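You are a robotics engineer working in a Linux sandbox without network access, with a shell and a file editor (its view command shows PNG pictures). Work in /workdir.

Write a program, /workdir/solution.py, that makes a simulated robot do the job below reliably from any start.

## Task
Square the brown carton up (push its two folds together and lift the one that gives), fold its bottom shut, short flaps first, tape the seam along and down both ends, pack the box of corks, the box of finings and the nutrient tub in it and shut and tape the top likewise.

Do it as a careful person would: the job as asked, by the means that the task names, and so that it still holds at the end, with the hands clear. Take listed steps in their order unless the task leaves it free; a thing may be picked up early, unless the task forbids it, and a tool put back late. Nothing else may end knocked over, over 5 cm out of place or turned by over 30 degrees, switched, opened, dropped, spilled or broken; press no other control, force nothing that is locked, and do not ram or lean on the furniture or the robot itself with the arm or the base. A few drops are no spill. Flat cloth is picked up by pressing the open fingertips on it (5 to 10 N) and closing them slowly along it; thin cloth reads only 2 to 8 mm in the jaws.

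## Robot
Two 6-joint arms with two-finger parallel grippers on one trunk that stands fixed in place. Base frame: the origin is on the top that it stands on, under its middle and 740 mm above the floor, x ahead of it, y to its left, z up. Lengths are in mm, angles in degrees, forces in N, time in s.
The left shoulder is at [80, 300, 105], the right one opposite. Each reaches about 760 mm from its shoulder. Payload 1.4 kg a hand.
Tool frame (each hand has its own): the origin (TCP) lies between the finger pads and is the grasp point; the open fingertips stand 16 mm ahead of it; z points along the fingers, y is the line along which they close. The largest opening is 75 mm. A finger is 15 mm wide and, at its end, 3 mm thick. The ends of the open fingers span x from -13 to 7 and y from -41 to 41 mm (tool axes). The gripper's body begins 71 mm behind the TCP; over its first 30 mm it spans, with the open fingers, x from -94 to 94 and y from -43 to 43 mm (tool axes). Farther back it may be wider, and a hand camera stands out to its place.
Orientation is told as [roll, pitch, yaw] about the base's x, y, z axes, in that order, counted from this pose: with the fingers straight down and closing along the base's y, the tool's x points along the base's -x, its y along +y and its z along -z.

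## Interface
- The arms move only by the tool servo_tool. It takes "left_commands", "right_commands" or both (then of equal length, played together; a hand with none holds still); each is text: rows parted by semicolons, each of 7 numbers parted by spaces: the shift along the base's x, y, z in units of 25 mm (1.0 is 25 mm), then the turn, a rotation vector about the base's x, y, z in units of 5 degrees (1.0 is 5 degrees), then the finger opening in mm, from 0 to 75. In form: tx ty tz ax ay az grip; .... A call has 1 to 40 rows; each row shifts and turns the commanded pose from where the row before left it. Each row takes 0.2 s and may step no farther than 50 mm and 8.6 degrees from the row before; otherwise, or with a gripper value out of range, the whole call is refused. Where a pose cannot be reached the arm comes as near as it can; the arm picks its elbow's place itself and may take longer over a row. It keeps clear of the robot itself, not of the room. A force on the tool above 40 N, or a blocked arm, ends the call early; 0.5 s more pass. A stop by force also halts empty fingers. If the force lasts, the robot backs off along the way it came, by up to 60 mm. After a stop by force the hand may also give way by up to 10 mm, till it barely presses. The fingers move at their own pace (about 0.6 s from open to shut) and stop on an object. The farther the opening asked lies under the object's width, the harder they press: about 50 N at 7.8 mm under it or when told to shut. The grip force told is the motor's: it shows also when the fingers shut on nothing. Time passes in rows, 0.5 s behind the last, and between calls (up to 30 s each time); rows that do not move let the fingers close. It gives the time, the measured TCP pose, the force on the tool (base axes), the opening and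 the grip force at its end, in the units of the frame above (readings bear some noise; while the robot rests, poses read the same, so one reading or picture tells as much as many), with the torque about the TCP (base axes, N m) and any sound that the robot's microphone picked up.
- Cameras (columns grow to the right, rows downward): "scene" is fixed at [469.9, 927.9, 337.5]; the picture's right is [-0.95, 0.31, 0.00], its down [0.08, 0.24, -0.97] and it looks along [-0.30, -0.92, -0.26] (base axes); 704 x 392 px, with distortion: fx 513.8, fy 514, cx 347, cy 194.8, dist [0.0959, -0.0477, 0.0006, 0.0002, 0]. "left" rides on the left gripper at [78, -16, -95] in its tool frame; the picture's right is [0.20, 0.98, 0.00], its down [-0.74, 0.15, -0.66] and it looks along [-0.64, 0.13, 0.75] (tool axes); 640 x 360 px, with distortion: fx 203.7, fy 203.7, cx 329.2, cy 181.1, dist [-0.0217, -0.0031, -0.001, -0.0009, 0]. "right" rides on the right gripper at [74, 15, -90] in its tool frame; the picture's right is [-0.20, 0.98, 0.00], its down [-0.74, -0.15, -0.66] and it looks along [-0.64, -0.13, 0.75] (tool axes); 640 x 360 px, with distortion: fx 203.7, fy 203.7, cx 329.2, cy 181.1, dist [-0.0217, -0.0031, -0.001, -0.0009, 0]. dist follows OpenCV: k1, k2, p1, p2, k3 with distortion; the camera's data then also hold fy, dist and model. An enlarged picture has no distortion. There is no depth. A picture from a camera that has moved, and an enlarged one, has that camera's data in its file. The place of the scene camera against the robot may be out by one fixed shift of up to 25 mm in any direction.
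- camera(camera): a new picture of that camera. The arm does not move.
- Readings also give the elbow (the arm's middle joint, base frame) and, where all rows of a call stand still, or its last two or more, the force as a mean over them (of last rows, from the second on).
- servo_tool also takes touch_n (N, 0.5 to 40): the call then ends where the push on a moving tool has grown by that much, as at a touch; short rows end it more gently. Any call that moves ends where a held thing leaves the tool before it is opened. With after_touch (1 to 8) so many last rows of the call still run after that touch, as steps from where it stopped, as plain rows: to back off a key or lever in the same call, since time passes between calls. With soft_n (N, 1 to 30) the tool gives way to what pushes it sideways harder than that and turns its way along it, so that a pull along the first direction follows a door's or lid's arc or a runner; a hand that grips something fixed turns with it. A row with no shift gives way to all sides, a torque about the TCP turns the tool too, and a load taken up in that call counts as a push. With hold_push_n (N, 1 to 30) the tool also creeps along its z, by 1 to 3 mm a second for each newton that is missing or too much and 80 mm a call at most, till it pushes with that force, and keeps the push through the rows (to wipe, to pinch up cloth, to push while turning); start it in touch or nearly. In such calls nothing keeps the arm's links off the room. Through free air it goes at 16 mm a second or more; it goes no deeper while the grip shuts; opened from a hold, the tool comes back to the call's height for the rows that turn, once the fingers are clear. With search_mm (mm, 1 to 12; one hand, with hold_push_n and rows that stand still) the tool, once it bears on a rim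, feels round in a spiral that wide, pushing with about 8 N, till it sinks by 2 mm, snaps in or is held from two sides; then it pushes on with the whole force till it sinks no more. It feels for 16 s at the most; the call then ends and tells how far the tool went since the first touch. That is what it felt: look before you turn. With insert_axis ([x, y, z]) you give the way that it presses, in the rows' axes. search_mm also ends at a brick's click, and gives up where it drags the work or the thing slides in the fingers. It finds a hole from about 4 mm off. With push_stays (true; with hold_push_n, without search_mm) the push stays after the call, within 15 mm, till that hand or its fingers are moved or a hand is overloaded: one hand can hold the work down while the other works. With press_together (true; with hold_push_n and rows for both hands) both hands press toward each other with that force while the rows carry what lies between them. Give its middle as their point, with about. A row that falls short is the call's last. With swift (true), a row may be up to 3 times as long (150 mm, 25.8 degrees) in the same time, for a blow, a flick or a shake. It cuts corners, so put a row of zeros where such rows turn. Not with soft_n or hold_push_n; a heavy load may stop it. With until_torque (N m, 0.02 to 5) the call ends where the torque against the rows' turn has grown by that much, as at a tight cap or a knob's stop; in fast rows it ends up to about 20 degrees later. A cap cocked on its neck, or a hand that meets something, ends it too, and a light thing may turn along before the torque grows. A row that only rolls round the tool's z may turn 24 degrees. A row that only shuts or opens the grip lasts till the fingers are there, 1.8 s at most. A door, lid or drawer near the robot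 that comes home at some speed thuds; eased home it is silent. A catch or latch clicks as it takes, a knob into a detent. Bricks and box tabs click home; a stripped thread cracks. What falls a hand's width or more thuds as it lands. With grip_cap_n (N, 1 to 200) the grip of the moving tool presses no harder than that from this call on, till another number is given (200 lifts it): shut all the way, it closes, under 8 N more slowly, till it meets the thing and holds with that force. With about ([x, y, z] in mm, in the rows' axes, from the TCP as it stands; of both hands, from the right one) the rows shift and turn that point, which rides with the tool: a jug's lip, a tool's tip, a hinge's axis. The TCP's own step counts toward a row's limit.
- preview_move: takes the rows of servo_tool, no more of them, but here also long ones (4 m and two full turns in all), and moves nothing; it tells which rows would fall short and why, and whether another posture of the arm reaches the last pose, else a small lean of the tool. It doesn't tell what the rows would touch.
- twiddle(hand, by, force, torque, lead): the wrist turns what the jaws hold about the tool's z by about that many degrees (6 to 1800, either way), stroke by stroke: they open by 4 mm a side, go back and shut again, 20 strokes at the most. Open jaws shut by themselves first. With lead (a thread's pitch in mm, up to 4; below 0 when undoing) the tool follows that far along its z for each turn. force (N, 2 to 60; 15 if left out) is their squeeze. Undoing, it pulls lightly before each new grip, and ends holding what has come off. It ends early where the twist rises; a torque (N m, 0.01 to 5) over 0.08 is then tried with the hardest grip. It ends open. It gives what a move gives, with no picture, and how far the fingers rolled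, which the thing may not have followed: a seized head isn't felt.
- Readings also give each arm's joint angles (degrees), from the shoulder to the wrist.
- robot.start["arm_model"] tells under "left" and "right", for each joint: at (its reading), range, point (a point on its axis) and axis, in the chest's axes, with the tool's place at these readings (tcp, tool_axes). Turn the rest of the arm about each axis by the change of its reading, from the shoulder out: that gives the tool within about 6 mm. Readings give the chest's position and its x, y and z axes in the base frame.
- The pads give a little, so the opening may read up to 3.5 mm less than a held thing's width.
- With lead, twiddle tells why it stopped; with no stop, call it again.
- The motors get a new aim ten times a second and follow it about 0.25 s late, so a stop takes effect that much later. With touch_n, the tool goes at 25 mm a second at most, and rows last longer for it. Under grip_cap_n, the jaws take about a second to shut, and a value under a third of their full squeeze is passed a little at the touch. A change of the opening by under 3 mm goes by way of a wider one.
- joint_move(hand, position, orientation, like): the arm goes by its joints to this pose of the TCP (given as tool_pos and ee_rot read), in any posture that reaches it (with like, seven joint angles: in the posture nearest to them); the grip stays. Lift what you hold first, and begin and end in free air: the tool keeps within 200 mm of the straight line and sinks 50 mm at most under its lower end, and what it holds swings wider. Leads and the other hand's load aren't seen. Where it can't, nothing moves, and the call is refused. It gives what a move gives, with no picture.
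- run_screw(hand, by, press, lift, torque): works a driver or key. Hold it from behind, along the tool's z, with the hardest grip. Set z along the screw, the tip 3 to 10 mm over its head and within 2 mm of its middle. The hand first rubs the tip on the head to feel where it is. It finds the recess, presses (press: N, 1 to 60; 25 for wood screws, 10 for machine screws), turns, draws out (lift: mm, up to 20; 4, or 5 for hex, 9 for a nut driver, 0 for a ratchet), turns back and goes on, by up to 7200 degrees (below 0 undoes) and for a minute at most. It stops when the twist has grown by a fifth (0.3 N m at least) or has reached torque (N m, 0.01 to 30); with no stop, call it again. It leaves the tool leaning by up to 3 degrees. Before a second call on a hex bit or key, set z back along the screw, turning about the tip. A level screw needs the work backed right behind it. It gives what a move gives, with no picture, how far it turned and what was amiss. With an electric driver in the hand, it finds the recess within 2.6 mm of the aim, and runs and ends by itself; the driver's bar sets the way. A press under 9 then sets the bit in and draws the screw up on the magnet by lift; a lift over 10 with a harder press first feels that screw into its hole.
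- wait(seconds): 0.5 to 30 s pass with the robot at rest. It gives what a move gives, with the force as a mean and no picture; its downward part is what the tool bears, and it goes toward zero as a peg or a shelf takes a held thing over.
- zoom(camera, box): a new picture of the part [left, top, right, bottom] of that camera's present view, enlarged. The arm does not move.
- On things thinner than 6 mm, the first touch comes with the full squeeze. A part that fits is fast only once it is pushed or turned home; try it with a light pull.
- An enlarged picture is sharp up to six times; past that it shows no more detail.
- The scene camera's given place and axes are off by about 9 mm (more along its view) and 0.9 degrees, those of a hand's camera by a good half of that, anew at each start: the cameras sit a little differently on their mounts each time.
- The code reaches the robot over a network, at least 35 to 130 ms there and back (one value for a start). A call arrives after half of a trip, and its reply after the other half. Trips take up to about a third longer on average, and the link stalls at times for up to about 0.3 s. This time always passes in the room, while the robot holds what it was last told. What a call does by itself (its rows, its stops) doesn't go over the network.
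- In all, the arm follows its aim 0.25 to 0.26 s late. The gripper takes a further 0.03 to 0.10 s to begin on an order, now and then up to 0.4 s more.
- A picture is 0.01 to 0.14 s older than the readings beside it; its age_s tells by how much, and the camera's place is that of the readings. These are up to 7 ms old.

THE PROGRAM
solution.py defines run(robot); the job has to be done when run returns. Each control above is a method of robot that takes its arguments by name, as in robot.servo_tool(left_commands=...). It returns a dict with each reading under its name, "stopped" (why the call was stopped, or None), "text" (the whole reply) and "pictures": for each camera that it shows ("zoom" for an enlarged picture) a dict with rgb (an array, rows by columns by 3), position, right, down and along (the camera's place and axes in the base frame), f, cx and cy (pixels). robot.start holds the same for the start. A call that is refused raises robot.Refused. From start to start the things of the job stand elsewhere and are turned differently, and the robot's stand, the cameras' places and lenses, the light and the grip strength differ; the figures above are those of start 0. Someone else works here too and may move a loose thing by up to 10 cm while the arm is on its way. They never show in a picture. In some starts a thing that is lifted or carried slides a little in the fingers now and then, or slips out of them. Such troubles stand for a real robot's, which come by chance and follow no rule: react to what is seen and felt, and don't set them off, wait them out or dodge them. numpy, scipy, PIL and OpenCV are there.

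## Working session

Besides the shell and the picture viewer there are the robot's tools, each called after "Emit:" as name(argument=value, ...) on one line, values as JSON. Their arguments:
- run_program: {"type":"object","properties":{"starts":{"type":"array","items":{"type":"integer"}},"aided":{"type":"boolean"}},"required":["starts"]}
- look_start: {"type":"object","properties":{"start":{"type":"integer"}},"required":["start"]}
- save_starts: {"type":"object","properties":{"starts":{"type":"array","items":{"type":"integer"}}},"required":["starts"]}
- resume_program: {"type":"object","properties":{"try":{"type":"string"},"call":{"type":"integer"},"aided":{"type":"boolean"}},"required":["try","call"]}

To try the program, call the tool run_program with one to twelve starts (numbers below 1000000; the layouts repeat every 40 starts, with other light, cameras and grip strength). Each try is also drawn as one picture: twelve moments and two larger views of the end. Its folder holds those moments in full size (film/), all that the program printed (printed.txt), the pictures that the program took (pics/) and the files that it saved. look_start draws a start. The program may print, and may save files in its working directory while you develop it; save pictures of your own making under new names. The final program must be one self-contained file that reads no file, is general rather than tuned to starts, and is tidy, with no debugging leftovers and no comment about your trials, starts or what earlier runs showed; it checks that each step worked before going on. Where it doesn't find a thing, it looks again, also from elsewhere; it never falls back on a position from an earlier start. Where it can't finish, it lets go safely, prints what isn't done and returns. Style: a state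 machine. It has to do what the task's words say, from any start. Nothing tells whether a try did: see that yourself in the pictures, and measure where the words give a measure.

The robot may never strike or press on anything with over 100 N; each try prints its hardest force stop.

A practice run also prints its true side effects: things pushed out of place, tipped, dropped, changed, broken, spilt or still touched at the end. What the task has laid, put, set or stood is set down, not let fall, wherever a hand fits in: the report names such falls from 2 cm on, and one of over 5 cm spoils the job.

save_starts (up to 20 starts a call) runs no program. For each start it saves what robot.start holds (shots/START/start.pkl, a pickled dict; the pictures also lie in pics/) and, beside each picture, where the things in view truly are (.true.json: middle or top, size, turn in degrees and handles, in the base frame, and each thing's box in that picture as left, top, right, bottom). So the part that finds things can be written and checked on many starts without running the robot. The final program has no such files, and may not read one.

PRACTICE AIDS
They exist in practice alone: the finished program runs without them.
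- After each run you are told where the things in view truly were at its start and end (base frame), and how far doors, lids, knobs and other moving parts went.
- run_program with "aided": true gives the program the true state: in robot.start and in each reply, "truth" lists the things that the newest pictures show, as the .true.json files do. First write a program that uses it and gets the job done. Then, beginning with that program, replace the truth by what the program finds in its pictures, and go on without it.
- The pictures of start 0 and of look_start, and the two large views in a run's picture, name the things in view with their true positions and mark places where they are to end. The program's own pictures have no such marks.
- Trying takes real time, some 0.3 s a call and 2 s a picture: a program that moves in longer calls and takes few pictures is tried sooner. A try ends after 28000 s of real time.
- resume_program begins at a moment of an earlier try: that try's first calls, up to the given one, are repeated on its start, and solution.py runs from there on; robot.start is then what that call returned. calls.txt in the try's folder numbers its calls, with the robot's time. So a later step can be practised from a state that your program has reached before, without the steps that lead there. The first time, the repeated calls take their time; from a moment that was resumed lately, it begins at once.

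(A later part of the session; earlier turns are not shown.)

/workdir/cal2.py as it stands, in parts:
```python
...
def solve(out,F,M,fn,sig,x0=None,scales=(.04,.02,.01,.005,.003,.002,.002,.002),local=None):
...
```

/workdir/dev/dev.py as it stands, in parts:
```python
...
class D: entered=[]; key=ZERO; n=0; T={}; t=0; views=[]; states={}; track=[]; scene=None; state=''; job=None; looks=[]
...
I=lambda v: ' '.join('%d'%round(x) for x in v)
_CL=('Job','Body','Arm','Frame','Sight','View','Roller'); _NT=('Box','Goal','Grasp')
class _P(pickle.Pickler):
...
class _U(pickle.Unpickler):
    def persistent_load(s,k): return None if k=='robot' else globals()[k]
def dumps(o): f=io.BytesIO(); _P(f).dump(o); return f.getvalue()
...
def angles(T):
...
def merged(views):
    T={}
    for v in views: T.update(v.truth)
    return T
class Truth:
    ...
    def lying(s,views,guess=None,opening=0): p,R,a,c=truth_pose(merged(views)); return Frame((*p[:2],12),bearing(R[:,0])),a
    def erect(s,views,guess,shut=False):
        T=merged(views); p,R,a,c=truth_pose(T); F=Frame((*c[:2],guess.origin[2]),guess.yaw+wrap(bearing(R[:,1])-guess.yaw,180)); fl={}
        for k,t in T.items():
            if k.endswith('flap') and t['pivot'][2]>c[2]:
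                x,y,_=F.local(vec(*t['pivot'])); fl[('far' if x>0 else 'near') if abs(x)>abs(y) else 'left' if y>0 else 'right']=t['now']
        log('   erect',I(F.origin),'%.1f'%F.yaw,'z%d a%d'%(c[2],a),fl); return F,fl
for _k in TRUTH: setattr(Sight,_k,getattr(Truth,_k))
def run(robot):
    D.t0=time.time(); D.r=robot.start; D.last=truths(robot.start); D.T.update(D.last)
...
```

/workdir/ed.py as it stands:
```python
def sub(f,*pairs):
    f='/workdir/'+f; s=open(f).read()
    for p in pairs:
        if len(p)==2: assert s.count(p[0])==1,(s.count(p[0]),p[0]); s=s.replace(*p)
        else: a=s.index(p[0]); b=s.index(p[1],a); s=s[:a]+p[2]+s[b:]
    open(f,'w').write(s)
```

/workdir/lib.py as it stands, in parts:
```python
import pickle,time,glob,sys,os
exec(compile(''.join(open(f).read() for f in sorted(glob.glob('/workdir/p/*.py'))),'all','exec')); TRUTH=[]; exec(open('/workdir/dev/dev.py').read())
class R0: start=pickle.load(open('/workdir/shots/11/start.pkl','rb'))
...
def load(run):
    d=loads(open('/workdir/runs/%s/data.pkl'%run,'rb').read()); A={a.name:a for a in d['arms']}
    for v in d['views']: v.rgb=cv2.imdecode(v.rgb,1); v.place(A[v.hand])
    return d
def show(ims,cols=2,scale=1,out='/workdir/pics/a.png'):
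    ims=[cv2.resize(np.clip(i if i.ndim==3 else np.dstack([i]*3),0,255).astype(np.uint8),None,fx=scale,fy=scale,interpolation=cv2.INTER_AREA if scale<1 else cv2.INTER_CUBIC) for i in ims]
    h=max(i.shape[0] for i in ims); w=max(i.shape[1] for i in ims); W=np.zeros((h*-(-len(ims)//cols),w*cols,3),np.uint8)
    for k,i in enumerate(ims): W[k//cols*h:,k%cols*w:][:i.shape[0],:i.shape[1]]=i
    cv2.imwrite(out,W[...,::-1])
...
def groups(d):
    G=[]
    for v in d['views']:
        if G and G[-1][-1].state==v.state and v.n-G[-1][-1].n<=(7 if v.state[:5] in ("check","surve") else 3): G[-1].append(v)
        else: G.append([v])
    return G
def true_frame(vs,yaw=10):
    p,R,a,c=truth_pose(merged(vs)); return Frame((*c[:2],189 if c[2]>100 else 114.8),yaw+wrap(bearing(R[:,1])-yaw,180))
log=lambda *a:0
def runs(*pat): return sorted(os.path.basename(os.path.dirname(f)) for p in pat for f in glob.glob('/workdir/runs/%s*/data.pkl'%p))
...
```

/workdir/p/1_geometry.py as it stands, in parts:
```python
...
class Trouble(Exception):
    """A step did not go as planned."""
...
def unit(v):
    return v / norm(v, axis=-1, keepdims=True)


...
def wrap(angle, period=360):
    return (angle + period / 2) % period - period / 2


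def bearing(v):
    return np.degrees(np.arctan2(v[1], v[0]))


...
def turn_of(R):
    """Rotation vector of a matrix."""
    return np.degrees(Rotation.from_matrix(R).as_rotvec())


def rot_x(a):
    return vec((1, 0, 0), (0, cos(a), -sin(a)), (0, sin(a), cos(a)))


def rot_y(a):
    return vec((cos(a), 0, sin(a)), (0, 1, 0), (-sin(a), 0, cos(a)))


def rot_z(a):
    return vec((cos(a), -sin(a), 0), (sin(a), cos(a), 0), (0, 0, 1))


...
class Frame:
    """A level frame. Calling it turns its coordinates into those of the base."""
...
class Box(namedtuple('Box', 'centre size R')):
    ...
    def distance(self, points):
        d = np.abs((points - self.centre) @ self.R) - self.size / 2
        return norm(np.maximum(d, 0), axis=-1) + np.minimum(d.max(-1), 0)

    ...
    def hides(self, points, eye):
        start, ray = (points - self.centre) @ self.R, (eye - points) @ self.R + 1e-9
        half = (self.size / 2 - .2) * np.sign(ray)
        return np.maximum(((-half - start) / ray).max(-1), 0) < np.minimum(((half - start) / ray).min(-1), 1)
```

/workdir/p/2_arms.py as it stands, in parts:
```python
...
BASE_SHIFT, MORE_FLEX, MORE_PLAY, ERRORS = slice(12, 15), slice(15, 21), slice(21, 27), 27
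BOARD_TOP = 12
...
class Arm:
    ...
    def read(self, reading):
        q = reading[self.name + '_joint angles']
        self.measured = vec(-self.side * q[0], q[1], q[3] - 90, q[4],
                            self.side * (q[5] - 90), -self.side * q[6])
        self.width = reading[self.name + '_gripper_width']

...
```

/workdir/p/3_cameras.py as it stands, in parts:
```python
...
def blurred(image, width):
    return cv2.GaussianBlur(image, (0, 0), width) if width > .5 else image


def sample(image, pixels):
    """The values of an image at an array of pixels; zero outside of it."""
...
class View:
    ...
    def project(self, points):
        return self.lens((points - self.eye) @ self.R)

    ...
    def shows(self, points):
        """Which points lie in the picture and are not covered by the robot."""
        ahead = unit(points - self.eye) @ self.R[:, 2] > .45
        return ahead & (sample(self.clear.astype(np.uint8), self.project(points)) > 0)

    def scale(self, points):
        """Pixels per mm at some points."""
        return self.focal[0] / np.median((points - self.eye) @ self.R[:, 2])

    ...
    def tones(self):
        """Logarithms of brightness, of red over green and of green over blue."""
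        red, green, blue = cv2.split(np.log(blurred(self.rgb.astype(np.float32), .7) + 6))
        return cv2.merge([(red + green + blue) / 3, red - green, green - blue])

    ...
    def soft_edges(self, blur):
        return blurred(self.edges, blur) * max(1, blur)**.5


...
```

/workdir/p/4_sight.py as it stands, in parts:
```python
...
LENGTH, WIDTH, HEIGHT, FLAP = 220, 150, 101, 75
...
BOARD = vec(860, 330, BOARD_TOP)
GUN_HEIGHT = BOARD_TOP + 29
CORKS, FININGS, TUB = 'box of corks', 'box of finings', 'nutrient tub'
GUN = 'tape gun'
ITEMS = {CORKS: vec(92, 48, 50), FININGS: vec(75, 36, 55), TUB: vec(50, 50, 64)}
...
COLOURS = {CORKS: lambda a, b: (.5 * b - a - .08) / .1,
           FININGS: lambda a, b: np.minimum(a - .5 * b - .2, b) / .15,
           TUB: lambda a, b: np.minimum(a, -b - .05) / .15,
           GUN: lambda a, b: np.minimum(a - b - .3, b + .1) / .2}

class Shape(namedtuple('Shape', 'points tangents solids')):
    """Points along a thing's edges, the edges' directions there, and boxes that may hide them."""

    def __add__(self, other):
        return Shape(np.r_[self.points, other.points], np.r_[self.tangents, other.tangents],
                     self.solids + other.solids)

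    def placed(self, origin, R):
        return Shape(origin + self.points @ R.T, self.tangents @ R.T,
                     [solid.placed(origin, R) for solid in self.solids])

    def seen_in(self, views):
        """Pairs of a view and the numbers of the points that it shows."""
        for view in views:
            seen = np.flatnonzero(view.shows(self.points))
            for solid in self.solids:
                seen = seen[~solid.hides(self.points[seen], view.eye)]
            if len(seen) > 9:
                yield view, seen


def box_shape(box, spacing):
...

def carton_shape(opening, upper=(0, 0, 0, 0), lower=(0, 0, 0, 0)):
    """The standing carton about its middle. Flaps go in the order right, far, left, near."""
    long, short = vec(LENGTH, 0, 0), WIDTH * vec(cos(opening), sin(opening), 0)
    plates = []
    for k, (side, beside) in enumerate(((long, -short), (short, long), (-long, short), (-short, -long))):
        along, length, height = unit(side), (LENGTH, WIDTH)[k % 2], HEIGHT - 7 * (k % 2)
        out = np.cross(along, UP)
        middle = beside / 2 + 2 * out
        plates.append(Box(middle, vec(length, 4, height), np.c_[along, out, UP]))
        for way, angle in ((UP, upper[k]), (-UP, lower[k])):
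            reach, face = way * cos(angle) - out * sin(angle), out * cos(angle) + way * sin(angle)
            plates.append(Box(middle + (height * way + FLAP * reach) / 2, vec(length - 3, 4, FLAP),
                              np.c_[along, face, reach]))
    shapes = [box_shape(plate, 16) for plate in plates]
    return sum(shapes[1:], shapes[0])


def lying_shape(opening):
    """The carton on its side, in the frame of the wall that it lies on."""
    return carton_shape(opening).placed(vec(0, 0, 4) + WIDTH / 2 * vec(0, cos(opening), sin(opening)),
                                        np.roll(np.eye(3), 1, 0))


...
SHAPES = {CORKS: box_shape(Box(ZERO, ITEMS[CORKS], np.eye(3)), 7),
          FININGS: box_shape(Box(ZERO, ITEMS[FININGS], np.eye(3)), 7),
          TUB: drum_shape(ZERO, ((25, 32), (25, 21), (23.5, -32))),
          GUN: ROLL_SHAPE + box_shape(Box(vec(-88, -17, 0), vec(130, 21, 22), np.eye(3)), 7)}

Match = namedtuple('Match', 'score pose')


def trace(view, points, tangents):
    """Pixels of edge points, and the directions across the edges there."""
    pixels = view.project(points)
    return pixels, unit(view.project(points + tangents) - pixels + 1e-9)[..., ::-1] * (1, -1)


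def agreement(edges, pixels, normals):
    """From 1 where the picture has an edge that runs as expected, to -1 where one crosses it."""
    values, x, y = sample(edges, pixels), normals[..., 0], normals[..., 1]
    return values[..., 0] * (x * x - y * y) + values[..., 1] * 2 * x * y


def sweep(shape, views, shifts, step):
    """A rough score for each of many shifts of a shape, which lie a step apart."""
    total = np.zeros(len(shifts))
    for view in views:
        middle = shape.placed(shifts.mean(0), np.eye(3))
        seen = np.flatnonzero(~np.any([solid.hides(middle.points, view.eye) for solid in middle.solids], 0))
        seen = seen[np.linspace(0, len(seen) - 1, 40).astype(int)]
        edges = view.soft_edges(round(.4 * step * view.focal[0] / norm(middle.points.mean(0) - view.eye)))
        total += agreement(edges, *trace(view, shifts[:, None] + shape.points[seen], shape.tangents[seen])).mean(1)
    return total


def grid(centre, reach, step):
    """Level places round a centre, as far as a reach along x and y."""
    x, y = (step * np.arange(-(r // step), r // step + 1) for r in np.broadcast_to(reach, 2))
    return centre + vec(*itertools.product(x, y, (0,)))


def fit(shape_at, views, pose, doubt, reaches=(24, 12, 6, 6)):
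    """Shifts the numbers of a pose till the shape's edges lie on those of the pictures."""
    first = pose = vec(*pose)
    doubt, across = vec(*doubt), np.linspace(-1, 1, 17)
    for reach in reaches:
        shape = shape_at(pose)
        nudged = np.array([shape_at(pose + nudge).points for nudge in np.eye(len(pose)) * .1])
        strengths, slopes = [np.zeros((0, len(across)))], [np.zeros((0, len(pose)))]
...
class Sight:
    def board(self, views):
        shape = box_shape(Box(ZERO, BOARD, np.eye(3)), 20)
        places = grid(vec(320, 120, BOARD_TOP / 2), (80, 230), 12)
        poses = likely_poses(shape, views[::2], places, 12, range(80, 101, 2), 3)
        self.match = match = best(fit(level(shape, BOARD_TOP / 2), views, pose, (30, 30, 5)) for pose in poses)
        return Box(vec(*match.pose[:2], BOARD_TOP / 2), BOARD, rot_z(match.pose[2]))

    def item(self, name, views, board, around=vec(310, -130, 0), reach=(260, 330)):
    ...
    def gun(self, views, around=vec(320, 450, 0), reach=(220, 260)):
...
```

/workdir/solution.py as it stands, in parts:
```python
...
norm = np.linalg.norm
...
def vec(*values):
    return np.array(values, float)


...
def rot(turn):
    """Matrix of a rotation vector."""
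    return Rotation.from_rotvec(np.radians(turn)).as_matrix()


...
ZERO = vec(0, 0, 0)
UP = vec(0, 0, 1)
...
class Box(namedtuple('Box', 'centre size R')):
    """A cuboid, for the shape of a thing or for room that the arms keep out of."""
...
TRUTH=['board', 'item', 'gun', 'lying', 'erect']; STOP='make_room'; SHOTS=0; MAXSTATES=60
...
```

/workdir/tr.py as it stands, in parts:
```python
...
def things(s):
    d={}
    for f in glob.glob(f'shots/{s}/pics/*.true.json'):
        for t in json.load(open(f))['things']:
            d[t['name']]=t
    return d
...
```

```bash
cd /workdir && cat > t.py <<'E'
exec(open('/workdir/lib.py').read())
d=load('057_start84'); G=groups(d)
for i,g in enumerate(G): print(i,g[0].state,g[0].n,len(g),''.join(v.hand[0] for v in g)[:8],angles(merged(g)))
ims=[]
for g in G:
    if g[0].state in('check_lying','check_bottom'): ims+= [v.rgb for v in g[:4]]
show(ims,4,.6)
E
python3 t.py
```

```text
0 survey 3 33 llllllll lw=2 C(351 89 14) y-2
1 make_room 102 1 r lw=2 C(351 89 14) y-2
2 make_room 112 1 r lw=2 C(351 89 14) y-2
3 make_room 122 1 r lw=2 C(351 89 14) y-2
4 check_lying 134 4 lrlr lw=2 C(351 89 14) y-2
5 drag 143 2 lr lw=2 C(351 89 14) y-2
6 check_lying 153 4 lrlr lw=2 C(339 -18 14) y22
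7 square_up 162 2 lr lw=2 C(339 -18 14) y22
8 check_lying 181 4 lrlr lw=89 C(336 -13 14) y22
9 stand_up 190 2 lr lw=89 C(336 -13 14) y22
10 check_bottom 202 4 lrlr lw=88 C(322 -8 138) y-75
11 fold_bottom_shorts 211 2 lr lw=88 C(322 -8 139) y-75
12 check_bottom 220 4 lrlr lb=89 lw=87 rb=87 C(327 -8 139) y-74
13 turn_lengthwise 229 2 lr lb=89 lw=87 rb=87 C(327 -8 139) y-74
14 check_bottom 240 4 lrlr lb=89 lw=87 rb=87 C(319 50 139) y9
15 fold_bottom_longs 249 2 lr lb=89 lw=87 rb=87 C(319 50 139) y9
16 take_gun 259 3 lll bb=89 fb=90 ft=2 lb=90 lw=87 rb=90 C(319 52 138) y9
17 take_gun 269 1 l bb=89 fb=90 lb=90 lw=87 rb=90 C(319 52 138) y9
18 tape_near_end 276 1 l bb=90 fb=90 lb=90 lw=87 rb=90 C(319 52 138) y9
19 check_tape 330 4 lrlr bb=90 fb=90 lb=90 lw=88 rb=90 C(325 53 139) y11
20 turn_over 341 2 lr bb=90 fb=90 lb=90 lw=88 rb=90 C(326 53 139) y11
21 check_upright 352 4 lrlr bb=90 fb=90 lb=89 lw=88 rb=89 C(312 48 64) y10
22 pack 362 1 r fb=90 lw=88 rb=89 C(312 48 64) y11
23 pack 370 1 r bb=90 fb=90 lb=89 lw=88 C(312 48 64) y10
24 pack 374 1 r fb=90 lw=88 rb=89 C(312 48 64) y11
25 pack 382 1 r bb=90 fb=90 lb=89 lw=88 C(312 48 64) y10
26 pack 386 1 r bb=90 fb=90 rb=89 rw=88 C(312 48 64) y10
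27 pack 394 1 r bb=90 fb=90 lb=89 lw=88 C(312 48 64) y10
28 check_upright 399 4 lrlr bb=90 fb=90 lb=89 lw=88 rb=89 C(312 48 64) y10
29 fold_top 408 2 lr bb=90 fb=90 lb=89 lw=88 rb=89 C(312 48 64) y10
30 fold_top 424 1 l bb=90 fb=90 lb=89 lt=116 lw=88 rb=89 rt=87 C(313 48 64) y10
31 take_gun 438 3 lll bb=90 bt=87 fb=90 ft=90 lb=89 lt=90 rb=89 rt=90 rw=88 C(312 58 64) y11
32 take_gun 448 1 l bb=90 bt=88 fb=90 ft=90 lb=89 lt=90 rb=89 rt=90 rw=88 C(312 58 64) y11
33 tape_near_end 453 1 l bb=90 bt=88 fb=90 ft=90 lb=89 lt=90 rb=89 rt=90 rw=88 C(312 58 64) y11
34 check_tape 506 4 lrlr bt=90 fb=90 ft=90 lb=89 lt=90 lw=88 rb=89 rt=90 C(311 58 64) y11
35 finish 519 1 l bb=90 bt=90 fb=90 ft=90 lb=89 lt=90 lw=88 rt=90 C(311 59 64) y11
```

View /workdir/pics/a.png

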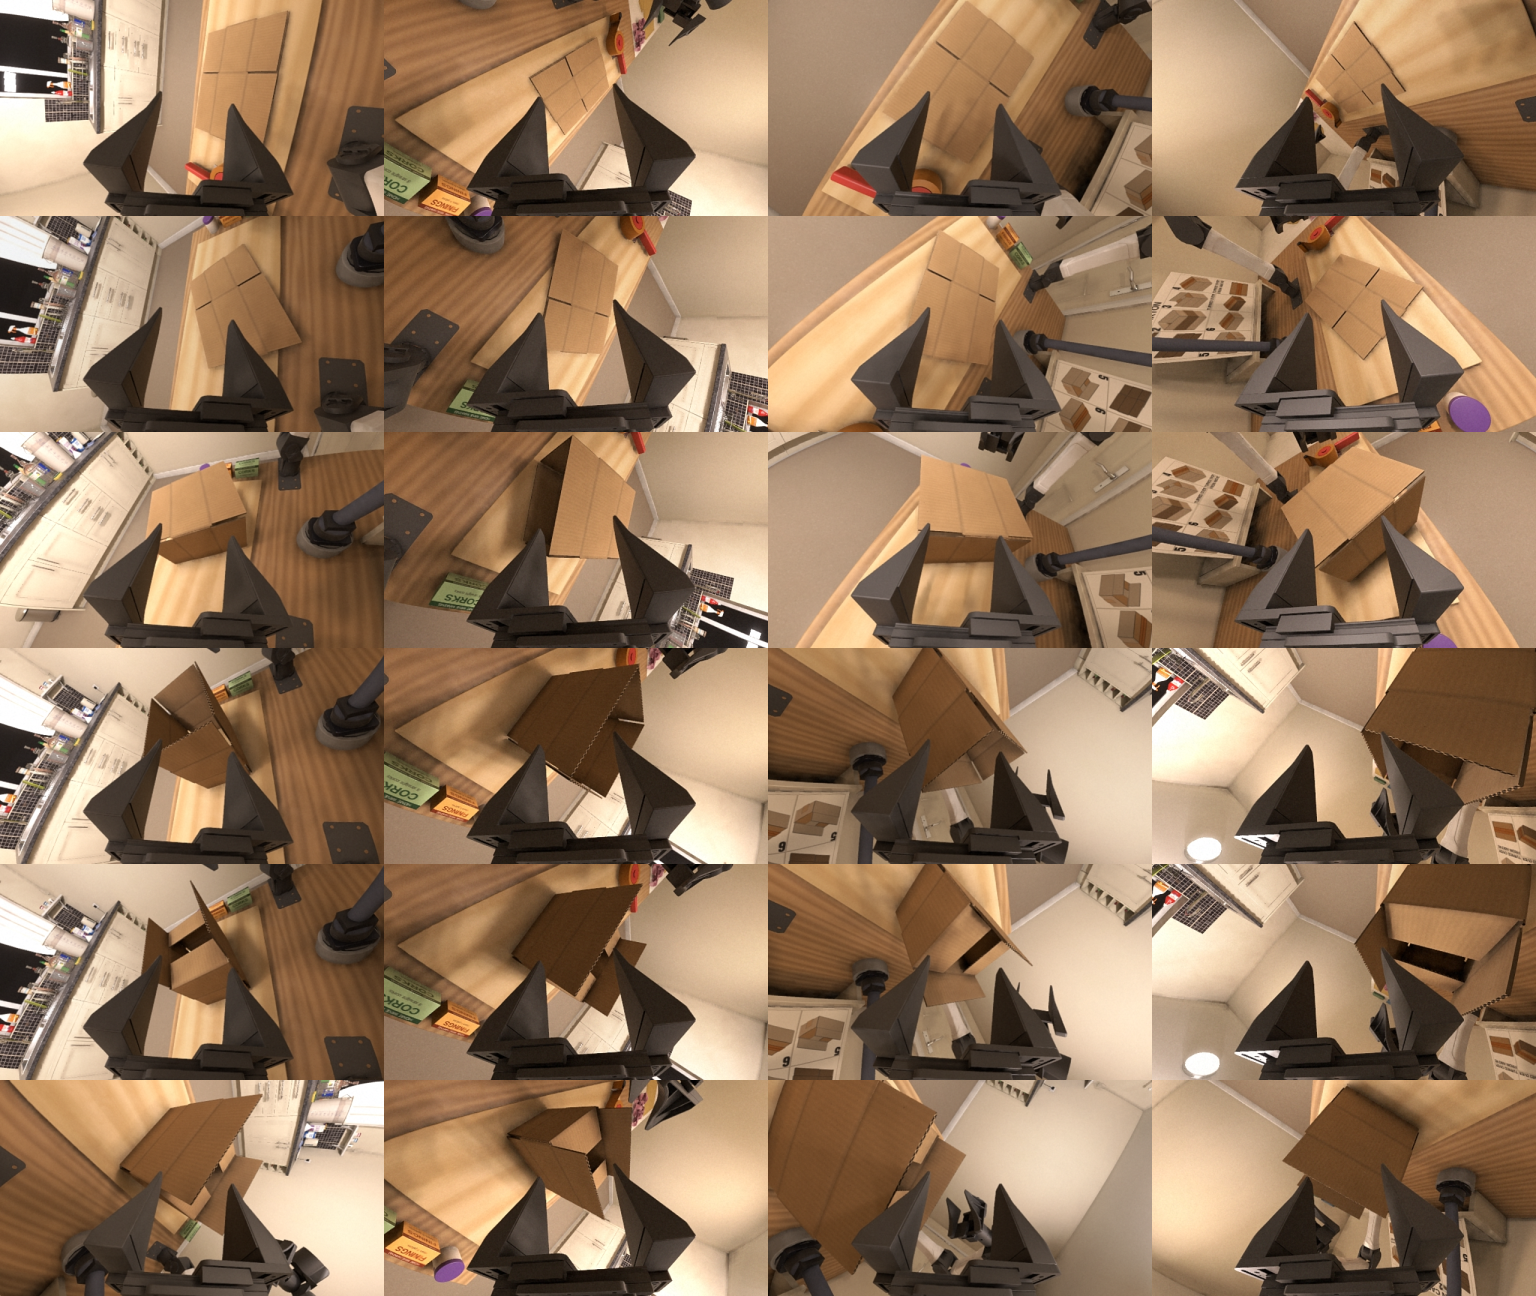

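```bash
cd /workdir && cat tr.py && cat > t.py <<'E'
from tr import things
for s in range(40):
    T=things(s); c=T.get('brown carton'); b=T.get('packing board'); g=T.get('red tape gun')
    f=lambda t: '%4d %4d y%4d'%(t['centre'][0],t['centre'][1],t['yaw']) if t else '-'
    print(s,f(c),'|',f(b),'|',f(g), [k for k in T if 'carton' not in k and k not in('packing board','red tape gun','box of corks','box of finings','nutrient tub')])
E
python3 t.py
```

```text
import json,glob,sys
def things(s):
    d={}
    for f in glob.glob(f'shots/{s}/pics/*.true.json'):
        for t in json.load(open(f))['things']:
            d[t['name']]=t
    return d
if __name__=='__main__':
  for s in range(40):
    d=things(s)
    print(s,end=' ')
    for n,t in sorted(d.items()):
        if 'moves' in t: continue
        print('|',n.replace('brown ','').replace('box of ','')[:9],[int(x) for x in t.get('centre',t.get('top'))],[int(x) for x in t['size']],int(t['yaw']),t.get('tilt'),end=' ')
    print()
0  325  113 y 107 |  306  205 y  88 |  314  518 y-177 []
1  297   96 y  96 |  303  201 y  90 |  300  514 y-175 []
2 - |  336  248 y  89 |  335  561 y-176 []
3  282  -45 y  93 |  328    0 y  91 |  321  313 y-174 []
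4  351   89 y  88 |  334  165 y  88 |  344  478 y-177 []
5  342  143 y  89 |  323  219 y  89 |  324  531 y-176 []
6 - |  330  205 y  88 |  336  518 y-177 []
7  361   81 y 163 |  331  140 y  87 |  342  453 y-178 []
8  331  157 y  87 |  315  233 y  87 |  331  545 y-178 []
9  370   43 y  85 |  330  182 y  89 |  332  495 y-176 []
10  315   70 y  82 |  321  135 y  89 |  325  448 y-176 []
11  348  -25 y  89 |  329   50 y  89 |  329  363 y-176 []
12  355  131 y  92 |  333  205 y  92 |  320  518 y-173 []
13  299  114 y 103 |  339  206 y  90 |  333  519 y-175 []
14 - |  323  162 y  91 |  312  475 y-174 []
15  354   86 y  89 |  335  161 y  89 |  334  474 y-176 []
16 - |  337  151 y  88 |  346  463 y-177 []
17  334  120 y  89 |  315  196 y  89 |  319  508 y-176 []
18  350  131 y  92 |  327  205 y  92 |  310  517 y-173 []
19 - |  331  267 y  91 |  319  580 y-174 []
20  358  138 y  90 |  338  213 y  90 |  333  526 y-175 []
21  313  109 y  96 |  339  186 y  89 |  339  499 y-176 []
22 - |  333  249 y  88 | - []
23  336  109 y  87 |  339  203 y  88 |  346  516 y-177 []
24  356  102 y  96 |  311  189 y  89 |  313  502 y-176 []
25  326   65 y 102 |  333  170 y  91 |  322  483 y-174 []
26  348  120 y  88 |  331  196 y  88 |  340  508 y-177 []
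27  304  -32 y  74 |  329   35 y  89 |  330  347 y-176 []
28  345  141 y  89 |  327  216 y  89 | - []
29  336  192 y  90 |  315  266 y  90 |  310  579 y-175 []
30  356  163 y  91 |  334  237 y  91 |  324  550 y-174 []
31  326   77 y  90 |  326  215 y  90 |  325  527 y-175 []
32  348   84 y  91 |  327  159 y  91 |  319  471 y-174 []
33  339   55 y  90 |  320  130 y  90 |  319  443 y-175 []
34  358   85 y  90 |  295  195 y  89 |  298  508 y-176 []
35 - |  338  243 y  88 | - []
36  394  -49 y  87 | - |  341  300 y-178 []
37  341  -15 y  91 |  319   59 y  91 |  310  372 y-174 []
38 - |  333  193 y  91 |  321  506 y-174 []
39  321  147 y  88 |  305  222 y  88 |  314  535 y-177 []
```

```bash
cd /workdir && cat > t.py <<'E'
from ed import sub
s=open('p/4_sight.py').read()
s=s[:s.index("Match = namedtuple")]+'''Match = namedtuple('Match', 'score pose')


def trace(view, points, tangents):
    """Pixels of edge points, and the directions across the edges there."""
    pixels = view.project(points)
    return pixels, unit(view.project(points + tangents) - pixels + 1e-9)[..., ::-1] * (1, -1)


def agreement(edges, pixels, normals):
    """From 1 where the picture has an edge that runs as expected, to -1 where one crosses it."""
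    values, x, y = sample(edges, pixels), normals[..., 0], normals[..., 1]
    return values[..., 0] * (x * x - y * y) + values[..., 1] * 2 * x * y


def agreements(shape, views):
    values = [agreement(view.edges, *trace(view, shape.points[seen], shape.tangents[seen]))
              for view, seen in shape.seen_in(views)]
    return np.concatenate([np.zeros(10)] + values)


def sweep(shape, views, shifts, step):
    """A rough score for each of many shifts of a shape, which lie a step apart."""
    middle, total = shape.placed(shifts.mean(0), np.eye(3)), np.zeros(len(shifts))
    for view in views:
        seen = np.flatnonzero(~np.any([solid.hides(middle.points, view.eye) for solid in middle.solids], 0))
        seen = np.random.default_rng(0).permutation(seen)[:max(40, 400 // len(views))]
        blur = round(.4 * step * view.focal[0] / norm(middle.points.mean(0) - view.eye))
        pixels, normals = trace(view, shifts[:, None] + shape.points[seen], shape.tangents[seen])
        total += agreement(view.soft_edges(blur), pixels, normals).sum(1) / (len(seen) + 1)
    return total


def grid(centre, reach, step):
    """Level places round a centre, as far as a reach along x and y."""
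    x, y = (step * np.arange(-(r // step), r // step + 1) for r in np.broadcast_to(reach, 2))
    return centre + vec(*itertools.product(x, y, (0,)))


def fit(shape_at, views, pose, doubt, reaches=(24, 12, 6, 6)):
    """Shifts the numbers of a pose till the shape's edges lie on those of the pictures."""
    first = pose = vec(*pose)
    doubt, across = vec(*doubt), np.linspace(-1, 1, 17)
    for reach in reaches:
        shape = shape_at(pose)
        nudged = np.array([shape_at(pose + nudge).points for nudge in np.eye(len(pose)) * .1])
        strengths, slopes = [np.zeros((0, len(across)))], [np.zeros((0, len(pose)))]
        for view, seen in shape.seen_in(views):
            pixels, normals = trace(view, shape.points[seen], shape.tangents[seen])
            span = max(3, reach * view.scale(shape.points[seen]))
            beside = pixels[:, None] + span * across[:, None] * normals[:, None]
            strengths.append(agreement(view.soft_edges(int(span / 8)), beside, normals[:, None]))
            slopes.append(((view.project(nudged[:, seen]) - pixels) * normals).sum(-1).T / (.1 * span))
        strength, slope = np.maximum(np.vstack(strengths), 0)**2, np.vstack(slopes)
        change = np.zeros(len(pose))
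        for width in np.geomspace(.5, .2, 12):
            pull = strength * np.exp(-.5 * ((across - (slope @ change)[:, None]) / width)**2)
            pull = pull / (pull.sum(1, keepdims=True) + .15) / width**2 / 20
            change = np.linalg.solve(slope.T * pull.sum(1) @ slope + np.diag(doubt**-2),
                                     slope.T @ (pull @ across) - (pose - first) / doubt**2)
        pose = pose + change
    return Match(agreements(shape_at(pose), views).mean(), pose)


def best(matches):
    return max(matches, key=lambda match: match.score, default=Match(0, None))


def sure(match, least, name):
    if match.score < least:
        raise Trouble(f'the {name} is not to be seen')
    return match.pose


def search(shape, views, places, step, yaws, count):
    """The best (x, y, yaw) of a level shape: a few unlike ones of many are fitted closely."""
    scores = np.ravel([sweep(shape.placed(ZERO, rot_z(yaw)), views, places, step) for yaw in yaws])
    poses, matches = vec(*[(x, y, yaw) for yaw in yaws for x, y, _ in places]), []
    for _ in range(count):
        start = poses[scores.argmax()]
        scores[norm((poses - start) * (1, 1, 3), axis=1) < 40] = -np.inf
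        matches.append(fit(lambda pose: shape.placed(vec(*pose[:2], places[0, 2]), rot_z(pose[2])),
                           views, start, (20, 20, 5)))
    return best(matches)


def clearest(views, points, count):
    """The views that show most of some points, and from nearest."""
    merits = [view.shows(points).mean() / norm(points.mean(0) - view.eye) for view in views]
    return [views[i] for i in np.argsort(merits)[::-1][:count] if merits[i] > 0]


def colour_votes(name, views, points):
    """For each point, how much of a thing's colour the views show round it."""
    total, count = np.zeros(len(points)), np.full(len(points), .5 + len(views) / 12)
    for view in views:
        colour = np.clip(COLOURS[name](view.tones[..., 1], view.tones[..., 2]), 0, 1) * view.clear
        seen = view.shows(points)
        total += seen * np.sqrt(sample(blurred(colour, 4), view.project(points)))
        count += seen
    return total / count


def find_board(views):
    places = grid(vec(320, 120, BOARD_TOP / 2), (80, 230), 12)
    match = search(box_shape(Box(ZERO, BOARD, np.eye(3)), 20), views[::2], places, 12, range(80, 101, 2), 14)
    x, y, yaw = sure(match, .2, 'packing board')
    return Box(vec(x, y, BOARD_TOP / 2), BOARD, rot_z(yaw))


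def fit_item(name, views, box, doubt):
    match = fit(lambda pose: SHAPES[name].placed(pose[:3], rot(pose[3:]) @ box.R),
                views, (*box.centre, 0, 0, 0), doubt, (10, 6, 5))
    return Match(match.score, Box(match.pose[:3], box.size, rot(match.pose[3:]) @ box.R))


def find_item(name, views, board):
    """Tries every way for a thing to rest wherever its colour shows."""
    shape, size = SHAPES[name], ITEMS[name]
    points = np.vstack([grid(vec(310, -130, z), (260, 330), 10) for z in (30, 45, 60)])
    votes, matches = colour_votes(name, views, points), []
    while votes.max() > .08 and len(matches) < 15 and best(matches).score < .4:
        spot = points[votes.argmax()]
        votes[norm(points - spot, axis=1) < 60] = 0
        near = clearest(views, grid(spot, 40, 20), 10)
        places, options = grid(spot * (1, 1, 0), 36, 6), []
        places[board.distance(places + UP) < 0] += BOARD_TOP * UP
        for rest in (np.eye(3), rot_x(90), rot_y(90))[:2 if name == TUB else 3]:
            for yaw in range(0, 180 if name != TUB else 1 if rest[2, 2] > .5 else 360, 12):
                R, height = rot_z(yaw) @ rest, abs(rest[2]) @ size / 2 * UP
                scores = sweep(shape.placed(height, R), near, places, 6)
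                options.append(Match(scores.max(), Box(places[scores.argmax()] + height, size, R)))
        for _, box in sorted(options, key=lambda option: -option.score)[:5]:
            matches.append(fit_item(name, near, box, (10, 10, 5, 6, 6, 10)))
    return sure(best(matches), .3, name)


def find_gun(views):
    points = grid(vec(320, 420, GUN_HEIGHT + 24), (220, 290), 10)
    spot = points[sum(colour_votes(GUN, views, points + shift) for shift in grid(ZERO, 20, 20)[::2]).argmax()]
    near = clearest(views, grid(spot, 120, 40), 10)
    x, y, yaw = sure(search(SHAPES[GUN], near, grid(spot - 24 * UP, 56, 8), 8, range(0, 360, 8), 4), .3, GUN)
    return Frame((x, y, GUN_HEIGHT), yaw)


def find_flat(views):
    places = grid(vec(320, 170, BOARD_TOP), (130, 230), 14)
    shape = lying_shape(2).placed(vec(0, -WIDTH / 2, 0), np.eye(3))
    x, y, yaw = sure(search(shape, clearest(views, places, 14), places, 14, range(-180, 180, 5), 8), .2, 'carton')
    return Frame(Frame((x, y, BOARD_TOP), yaw)(0, -WIDTH / 2, 0), yaw)


def find_lying(views, guess, openings):
    """The frame of the carton on its side, and the angle by which it is open."""
    places, yaws, matches = grid(guess.origin, 126, 14), guess.yaw + np.arange(-35, 36, 5), []
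    for opening in openings:
        start = search(lying_shape(opening), views, places, 14, yaws, 2).pose
        matches.append(fit(lambda pose: lying_shape(pose[3]).placed(vec(*pose[:2], BOARD_TOP), rot_z(pose[2])),
                           views, (*start, opening), (20, 20, 5, min(8, opening / 4))))
    x, y, yaw, opening = sure(best(matches), .2, 'carton')
    return Frame((x, y, BOARD_TOP), yaw), opening


def find_erect(views, guess, upper, lower):
    """The frame of the standing carton's rim, and the angles of its upper flaps."""
    height = guess.origin[2] - HEIGHT / 2

    def shape_at(pose):
        return carton_shape(pose[3], pose[4:], lower).placed(vec(*pose[:2], height), rot_z(pose[2]))

    places, yaws = grid(vec(*guess.origin[:2], height), 126, 14), guess.yaw + np.arange(-90, 90, 6)
    pose = vec(*search(carton_shape(90, upper, lower), views, places, 14, yaws, 4).pose, 90, *upper)
    for flap in np.eye(8)[4:]:
        poses = [pose + flap * (angle - pose) for angle in range(0, 121, 5)]
        pose = max(poses, key=lambda pose: (agreements(shape_at(pose), views) - .15).sum())
    x, y, yaw, _, *flaps = sure(fit(shape_at, views, pose, (10, 10, 5, 3, 5, 5, 5, 5), (10, 6, 6)), .2, 'carton')
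    return Frame((x, y, guess.origin[2]), yaw), Flaps(*flaps)


'''
s=s.replace("class Shape(","Flaps = namedtuple('Flaps', 'right far left near')\nOPEN, SHORTS_IN, SHUT = Flaps(0, 0, 0, 0), Flaps(0, 90, 0, 90), Flaps(90, 90, 90, 90)\n\n\nclass Shape(").replace('''upper=(0, 0, 0, 0), lower=(0, 0, 0, 0)):
    """The standing carton about its middle. Flaps go in the order right, far, left, near."""''','''upper=OPEN, lower=OPEN):
    """The standing carton about its middle."""''').replace("/ .2}\n\n\n","/ .2}\n\n")
open('p/4_sight.py','w').write(s)
sub('dev/dev.py',("for _k in TRUTH: setattr(Sight,_k,getattr(Truth,_k))\n",""),("_NT=('Box','Goal','Grasp')","_NT=('Box','Goal','Grasp','Flaps','Match','Shape')"),("return None if k=='robot' else globals()[k]","return None if k=='robot' else globals().get(k,D)"))
E
python3 t.py; cat > ev1.py <<'E'
exec(open('/workdir/lib.py').read()); cv2.setNumThreads(1)
W=sys.argv[1].split(',')
def sure(m,l,n): D.m=m; return m.pose
def one(r):
    V=[v for v in load(r)['views'] if v.state=='survey']; T=merged(V); o=[r[9:].ljust(4)]; board=Truth().board(V); t=time.time()
    def rep(k,e,a):
        nonlocal t; o.append('%s(%s|%.1f) %.2f %ds'%(k,I(e),a,D.m.score,time.time()-t)); t=time.time()
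    if 'b' in W: b=find_board(V); rep('B',(b.centre-board.centre)[:2],turn_of(b.R@board.R.T)[2])
    if 'i' in W:
        for n in ITEMS:
            b=find_item(n,V,board); g=Truth().item(n,V); rep(n.split()[-1][0],b.centre-g.centre,(wrap(bearing(b.R[:,0])-T[n]['yaw'],180) if n!=TUB else 0)); o.append('t%d'%(np.degrees(np.arccos(abs(b.R[2,2])))-T[n]['tilt']))
    if 'g' in W: b=find_gun(V); g=Truth().gun(V); rep('G',b.origin-g.origin,wrap(b.yaw-g.yaw))
    if 'f' in W: b=find_flat(V); g=Truth().lying(V)[0]; rep('F',(b.origin-g.origin)[:2],wrap(b.yaw-g.yaw))
    return ' '.join(o)
from multiprocessing import Pool
for x in Pool(2).imap(one,runs(*sys.argv[2:])): print(x,flush=True)
E
cat > ev2.py <<'E'
exec(open('/workdir/lib.py').read()); cv2.setNumThreads(1)
W=sys.argv[1].split(',')
def sure(m,l,n): D.m=m; return m.pose
def one(r):
    o=[r[9:].ljust(4)]; rng=np.random.default_rng(1)
    jit=lambda F: Frame(F.origin+vec(*rng.uniform(-70,70,2),0),F.yaw+rng.uniform(-20,20))
    for g in groups(load(r)):
        s=g[0].state; t=time.time()
        if s not in W or len(g)<2: continue
        if s=='check_lying':
            F,a=Truth().lying(g); G,b=find_lying(g,jit(F),(2,) if a<10 else (2,25,45,65,87)); o.append('L(%s|%.1f|%d) %.2f %ds'%(I((G.origin-F.origin)[:2]),wrap(G.yaw-F.yaw),b-a,D.m.score,time.time()-t))
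        else:
            g=g[:2] if s=='take_gun' else g; F=true_frame(g); F,fl=Truth().erect(g,F); up=Flaps(*[fl.get(k,np.nan) for k in Flaps._fields]); ex=SHUT if s in('take_gun','check_tape') else SHORTS_IN if np.nanmax(up)>45 else OPEN
            G,f=find_erect(g,jit(F),ex,OPEN if F.origin[2]>150 else SHUT); o.append('%s(%s|%.1f|%s|%d) %.2f %ds'%(s[6],I((G.origin-F.origin)[:2]),wrap(G.yaw-F.yaw),I(np.nan_to_num(vec(*f)-up)),D.m.pose[3],D.m.score,time.time()-t))
    return ' '.join(o)
from multiprocessing import Pool
for x in Pool(2).imap(one,runs(*sys.argv[2:])): print(x,flush=True)
E
export OMP_NUM_THREADS=1; python3 ev2.py check_lying 057 052;  python3 ev2.py check_bottom,take_gun,check_tape,check_upright 057 052
```

```text
1    L(1 0|-0.7|0) 0.41 0s L(5 0|-0.1|0) 0.37 0s L(3 -1|-0.1|0) 0.40 2s
3    L(1 0|0.2|0) 0.38 0s L(1 -1|-0.4|0) 0.33 0s L(2 2|0.1|0) 0.34 2s
34   L(0 -1|0.2|0) 0.42 0s L(3 0|-0.2|0) 0.37 0s L(3 -1|0.1|0) 0.37 0s L(2 -1|0.0|0) 0.41 2s
7   
125  L(2 -1|-0.6|0) 0.41 0s L(1 -1|-0.9|0) 0.40 0s L(2 -2|-0.9|0) 0.37 2s
172 
214  L(2 0|0.2|0) 0.41 0s L(2 -2|0.1|0) 0.40 0s L(4 0|-0.1|0) 0.39 0s
256  L(2 -2|0.1|0) 0.39 0s L(3 0|-0.3|0) 0.36 0s L(2 -1|-0.3|0) 0.38 2s
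307  L(1 -2|-0.7|0) 0.41 0s L(1 -1|-0.8|0) 0.40 0s L(4 -1|-0.2|0) 0.40 0s L(2 -1|-0.2|0) 0.43 2s
356  L(2 -2|-0.4|0) 0.39 0s L(4 -1|-0.2|0) 0.37 0s L(2 0|-0.1|0) 0.38 2s
42  
84   L(1 1|-0.5|0) 0.40 0s L(1 -2|-0.5|0) 0.39 0s L(2 0|-0.2|0) 0.38 2s
1    b(3 0|-0.2|3 1 0 1|89) 0.40 2s b(3 -1|-0.7|3 2 1 1|89) 0.42 1s b(3 -2|0.1|1 1 1 -2|86) 0.46 1s
3    b(2 1|-0.5|3 1 0 4|90) 0.32 1s b(2 -1|-1.1|4 2 1 1|89) 0.37 1s b(2 0|0.1|0 3 2 -2|86) 0.37 1s
34   b(2 -1|0.2|3 2 0 1|89) 0.42 1s b(4 -1|-0.2|2 2 1 1|89) 0.40 1s b(2 -1|0.5|1 3 1 0|86) 0.46 1s
7   
125  b(4 -1|-1.0|1 3 -1 0|88) 0.42 1s b(4 -1|-0.9|2 1 0 0|88) 0.45 1s b(3 -2|0.1|2 1 1 -1|87) 0.48 1s u(2 -1|0.3|2 -79 0 30|89) 0.45 1s t(3 -1|0.2|-1 14 15 20|87) 0.45 1s u(2 0|0.4|0 1 0 2|91) 0.41 1s u(3 -1|0.1|1 2 -1 2|91) 0.41 1s u(3 -1|0.1|2 15 -1 10|91) 0.55 1s t(3 0|0.0|-5 31 -14 10|91) 0.52 1s
172 
214 
256  b(3 -1|-0.2|2 2 0 2|88) 0.35 1s b(4 0|-0.2|2 1 1 -1|88) 0.38 1s b(2 -1|0.2|1 2 1 -1|86) 0.44 1s u(2 -1|0.7|2 -83 -1 30|89) 0.43 1s t(3 -1|0.5|-6 15 -7 25|87) 0.42 1s u(3 0|0.0|2 2 0 0|90) 0.43 1s u(3 -1|0.6|1 2 0 1|90) 0.41 1s u(1 0|0.8|1 25 -1 15|89) 0.63 0s
307  b(3 -2|-0.1|2 2 0 1|88) 0.41 2s b(4 0|-1.1|3 1 -1 0|89) 0.47 1s b(3 -1|-0.0|2 2 1 -1|86) 0.42 1s u(2 -1|0.1|2 -79 0 30|89) 0.43 1s t(3 1|0.3|-5 15 14 25|87) 0.44 1s u(2 0|0.1|1 1 1 2|90) 0.46 1s u(3 0|0.2|1 2 0 1|90) 0.41 1s u(3 0|0.2|2 25 0 30|89) 0.59 1s t(2 0|0.2|0 10 -15 10|90) 0.49 1s
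356  b(3 0|-0.2|3 1 0 2|89) 0.41 1s b(4 0|-0.9|3 1 0 0|87) 0.40 1s b(3 -1|-0.3|1 3 1 -1|87) 0.42 1s u(2 0|0.4|2 30 -1 30|89) 0.44 1s t(3 -1|0.2|-9 5 -5 24|87) 0.40 1s u(3 0|0.3|1 2 0 1|91) 0.42 1s u(2 0|0.4|1 1 1 1|92) 0.39 1s u(2 1|0.5|2 20 -2 10|90) 0.55 1s t(3 -1|0.4|-16 25 -14 30|91) 0.49 1s
42  
84   b(2 -1|0.1|2 4 -1 0|88) 0.40 1s b(4 -1|-0.4|2 2 0 1|87) 0.40 1s b(3 -1|0.6|2 2 1 0|86) 0.41 1s u(1 -1|0.7|2 -84 0 30|89) 0.39 1s t(3 -1|0.6|-6 16 -2 26|87) 0.41 1s u(2 -1|0.5|2 2 0 1|90) 0.38 1s u(1 0|0.5|1 1 1 3|92) 0.36 1s u(1 -1|0.5|2 5 -1 10|90) 0.54 1s t(3 -1|0.4|-16 34 -14 25|91) 0.50 1s
```

```bash
cd /workdir && export OMP_NUM_THREADS=1 && cat > t.py <<'E'
exec(open('/workdir/lib.py').read()); cv2.setNumThreads(1)
import re
def one(r):
    d=load(r); V=[v for v in d['views'] if v.state=='survey']; F,a=Truth().lying(V); b=Truth().board(V); o=[r[9:].ljust(4)]
    for hand in ('left','right',None):
        W=[v for v in V if hand in (None,v.hand)]
        m=fit(lambda p: lying_shape(2).placed(p[:3],rot((p[3],p[4],0))@rot_z(p[5])),W,(*F.origin,0,0,F.yaw),(9,9,9,2,2,3),(10,6,4,4))
        n=fit(lambda p: box_shape(Box(ZERO,BOARD,np.eye(3)),20).placed(p[:3],rot((p[3],p[4],0))@rot_z(p[5])),W,(*b.centre,0,0,bearing(b.R[:,0])),(9,9,9,2,2,3),(10,6,4,4))
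        o.append('F%.1f B%.1f (%.1f %.1f)'%(m.pose[2]-12,n.pose[2]-6,*n.pose[3:5]))
    L=[l for l in open('runs/%s/log.txt'%r) if ' drag:' in l and 'F(0 0 -6)' in l]
    for l in L[:1]: o.append(str(re.findall(r'[LR]\(-?\d+ -?\d+ (-?\d+)\)',l)))
    o.append(I([a.errors[BASE_SHIFT][2] for a in d['arms']]))
    return ' | '.join(o)
from multiprocessing import Pool
for x in Pool(2).imap(one,runs('052','057','058')): print(x,flush=True)
E
python3 t.py; python3 ev1.py b,g,f 058 057 052
```

```text
1    | F-0.9 B-2.4 (-0.1 0.8) | F2.6 B-2.4 (-0.1 0.5) | F-0.3 B-2.4 (-0.1 0.7) | ['27', '25'] | 0 3
3    | F-1.9 B-4.3 (0.3 1.1) | F0.4 B-3.9 (0.0 1.0) | F-0.5 B-4.0 (0.2 1.1) | ['28', '24'] | 4 -1
34   | F-2.8 B-3.0 (0.2 0.6) | F-0.1 B-1.7 (0.5 1.0) | F-1.7 B-2.7 (0.3 0.9) | ['27', '25'] | 5 4
7    | F-2.3 B-3.0 (-0.1 1.1) | F-2.5 B-2.5 (0.2 1.2) | F-2.6 B-3.0 (-0.0 1.0) | 5 2
125  | F-0.1 B-2.2 (0.1 0.5) | F1.4 B-1.2 (0.1 1.0) | F-0.0 B-1.8 (0.0 0.7) | ['26', '24'] | 1 1
172  | F-1.9 B-3.1 (0.0 1.1) | F0.5 B-3.0 (-0.1 1.0) | F-1.7 B-3.1 (-0.1 1.1) | 4 3
214  | F-3.3 B-4.3 (-0.1 0.7) | F-3.8 B-3.7 (0.0 0.9) | F-4.0 B-4.1 (-0.0 0.7) | ['26', '26'] | 0 -1
256  | F-1.6 B-2.0 (0.1 1.0) | F-4.4 B-2.8 (0.2 1.1) | F-3.0 B-2.4 (0.1 1.0) | ['29', '25'] | 4 4
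307  | F-0.8 B-2.7 (-0.0 0.6) | F0.7 B-2.2 (-0.2 0.8) | F0.2 B-2.6 (-0.1 0.7) | ['26', '26'] | 1 3
356  | F-3.2 B-2.0 (0.1 1.4) | F-0.4 B-2.4 (0.0 1.2) | F-2.1 B-2.4 (0.1 1.3) | ['25', '23'] | 5 0
42   | F-1.8 B-2.2 (-0.0 1.0) | F0.5 B-1.0 (0.2 1.1) | F-1.0 B-2.0 (0.0 1.0) | 5 3
84   | F-3.2 B-3.4 (0.1 1.2) | F-0.1 B-4.5 (-0.2 1.5) | F-2.5 B-3.6 (-0.0 1.4) | ['25', '24'] | 2 3
400  | F-2.4 B-2.3 (0.0 0.9) | F0.4 B-2.3 (0.0 1.0) | F-1.6 B-2.3 (0.0 1.0) | 4 1
448  | F-0.3 B-2.8 (0.0 1.5) | F0.4 B-3.0 (-0.1 1.7) | F-0.7 B-3.0 (-0.1 1.5) | 5 2
579  | F-1.0 B-2.9 (0.1 0.7) | F-1.4 B-2.8 (-0.1 1.0) | F-1.3 B-2.7 (-0.1 0.9) | 2 3
626  | F-0.9 B-3.0 (0.2 0.6) | F-0.2 B-2.8 (0.2 0.2) | F-1.3 B-2.9 (0.1 0.4) | 3 0
715  | F-0.7 B-3.8 (-0.0 1.2) | F0.0 B0.2 (0.5 1.8) | F-0.2 B-3.2 (-0.1 1.5) | 4 0
799  | F0.4 B-2.4 (-0.0 1.2) | F1.5 B-2.8 (-0.2 1.2) | F0.3 B-2.6 (-0.1 1.2) | 4 5
1    B(2 0|-0.2) 0.62 0s G(3 0 0|0.7) 0.65 0s F(1 -2|-0.5) 0.37 3s
3    B(-3 2|-0.7) 0.40 0s G(3 0 0|0.4) 0.60 0s F(1 1|-0.3) 0.35 3s
34   B(2 1|0.1) 0.45 0s G(0 -1 0|1.1) 0.57 0s F(1 0|-0.4) 0.42 4s
7    B(1 4|-0.0) 0.46 0s G(5 2 0|0.6) 0.58 0s F(2 2|-0.4) 0.39 3s
125  B(3 0|0.2) 0.58 0s G(3 0 0|1.3) 0.59 0s F(2 0|-0.9) 0.42 3s
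172  B(0 0|0.2) 0.54 0s G(-1 -2 0|0.9) 0.63 0s F(-1 -1|-0.7) 0.39 3s
214  B(2 0|0.3) 0.39 0s G(3 -2 0|1.6) 0.62 0s F(3 0|-0.3) 0.37 3s
256  B(1 0|-0.2) 0.42 0s G(2 0 0|0.5) 0.62 0s F(2 -2|-0.2) 0.38 3s
307  B(2 -1|-0.1) 0.52 0s G(4 -1 0|0.9) 0.66 0s F(2 0|-0.5) 0.40 3s
356  B(2 0|0.0) 0.46 0s G(3 -1 0|0.9) 0.65 0s F(2 0|-0.4) 0.38 3s
42   B(-1 0|0.7) 0.53 0s G(-1 -1 0|1.5) 0.59 0s F(-1 -1|-0.8) 0.39 3s
84   B(2 -1|-0.3) 0.50 0s G(2 -2 0|0.7) 0.60 0s F(0 0|-0.7) 0.41 4s
400  B(1 3|-0.0) 0.62 0s G(2 2 0|1.0) 0.63 0s F(1 1|-0.5) 0.41 4s
448  B(0 1|-0.4) 0.60 0s G(1 -1 0|0.4) 0.62 0s F(0 1|-0.8) 0.41 3s
579  B(1 1|0.6) 0.58 0s G(1 -2 0|1.3) 0.62 0s F(1 1|-1.1) 0.40 3s
626  B(2 0|-0.2) 0.59 0s G(1 0 0|0.8) 0.62 0s F(2 0|-0.6) 0.39 3s
715  B(1 2|-0.2) 0.47 0s G(2 -1 0|0.7) 0.55 0s F(3 1|-0.7) 0.36 4s
799  B(-1 0|-0.1) 0.65 0s G(-1 -2 0|0.6) 0.60 0s F(0 -1|-0.7) 0.40 4s
```

```bash
cd /workdir && cat > t.py <<'E'
exec(open('/workdir/lib.py').read())
d=load('057_start84'); G=groups(d)
ims=[G[1][0],G[2][0],G[3][0],G[16][2],G[17][0],G[18][0],G[22][0],G[24][0],G[26][0],G[23][0],G[25][0],G[27][0],*G[28],*G[5],*G[7],*G[9],*G[11],*G[13],*G[15],*G[20],*G[29]]
show([v.rgb for v in ims],4,.55)
E
python3 t.py
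```

```text
(no output)
```

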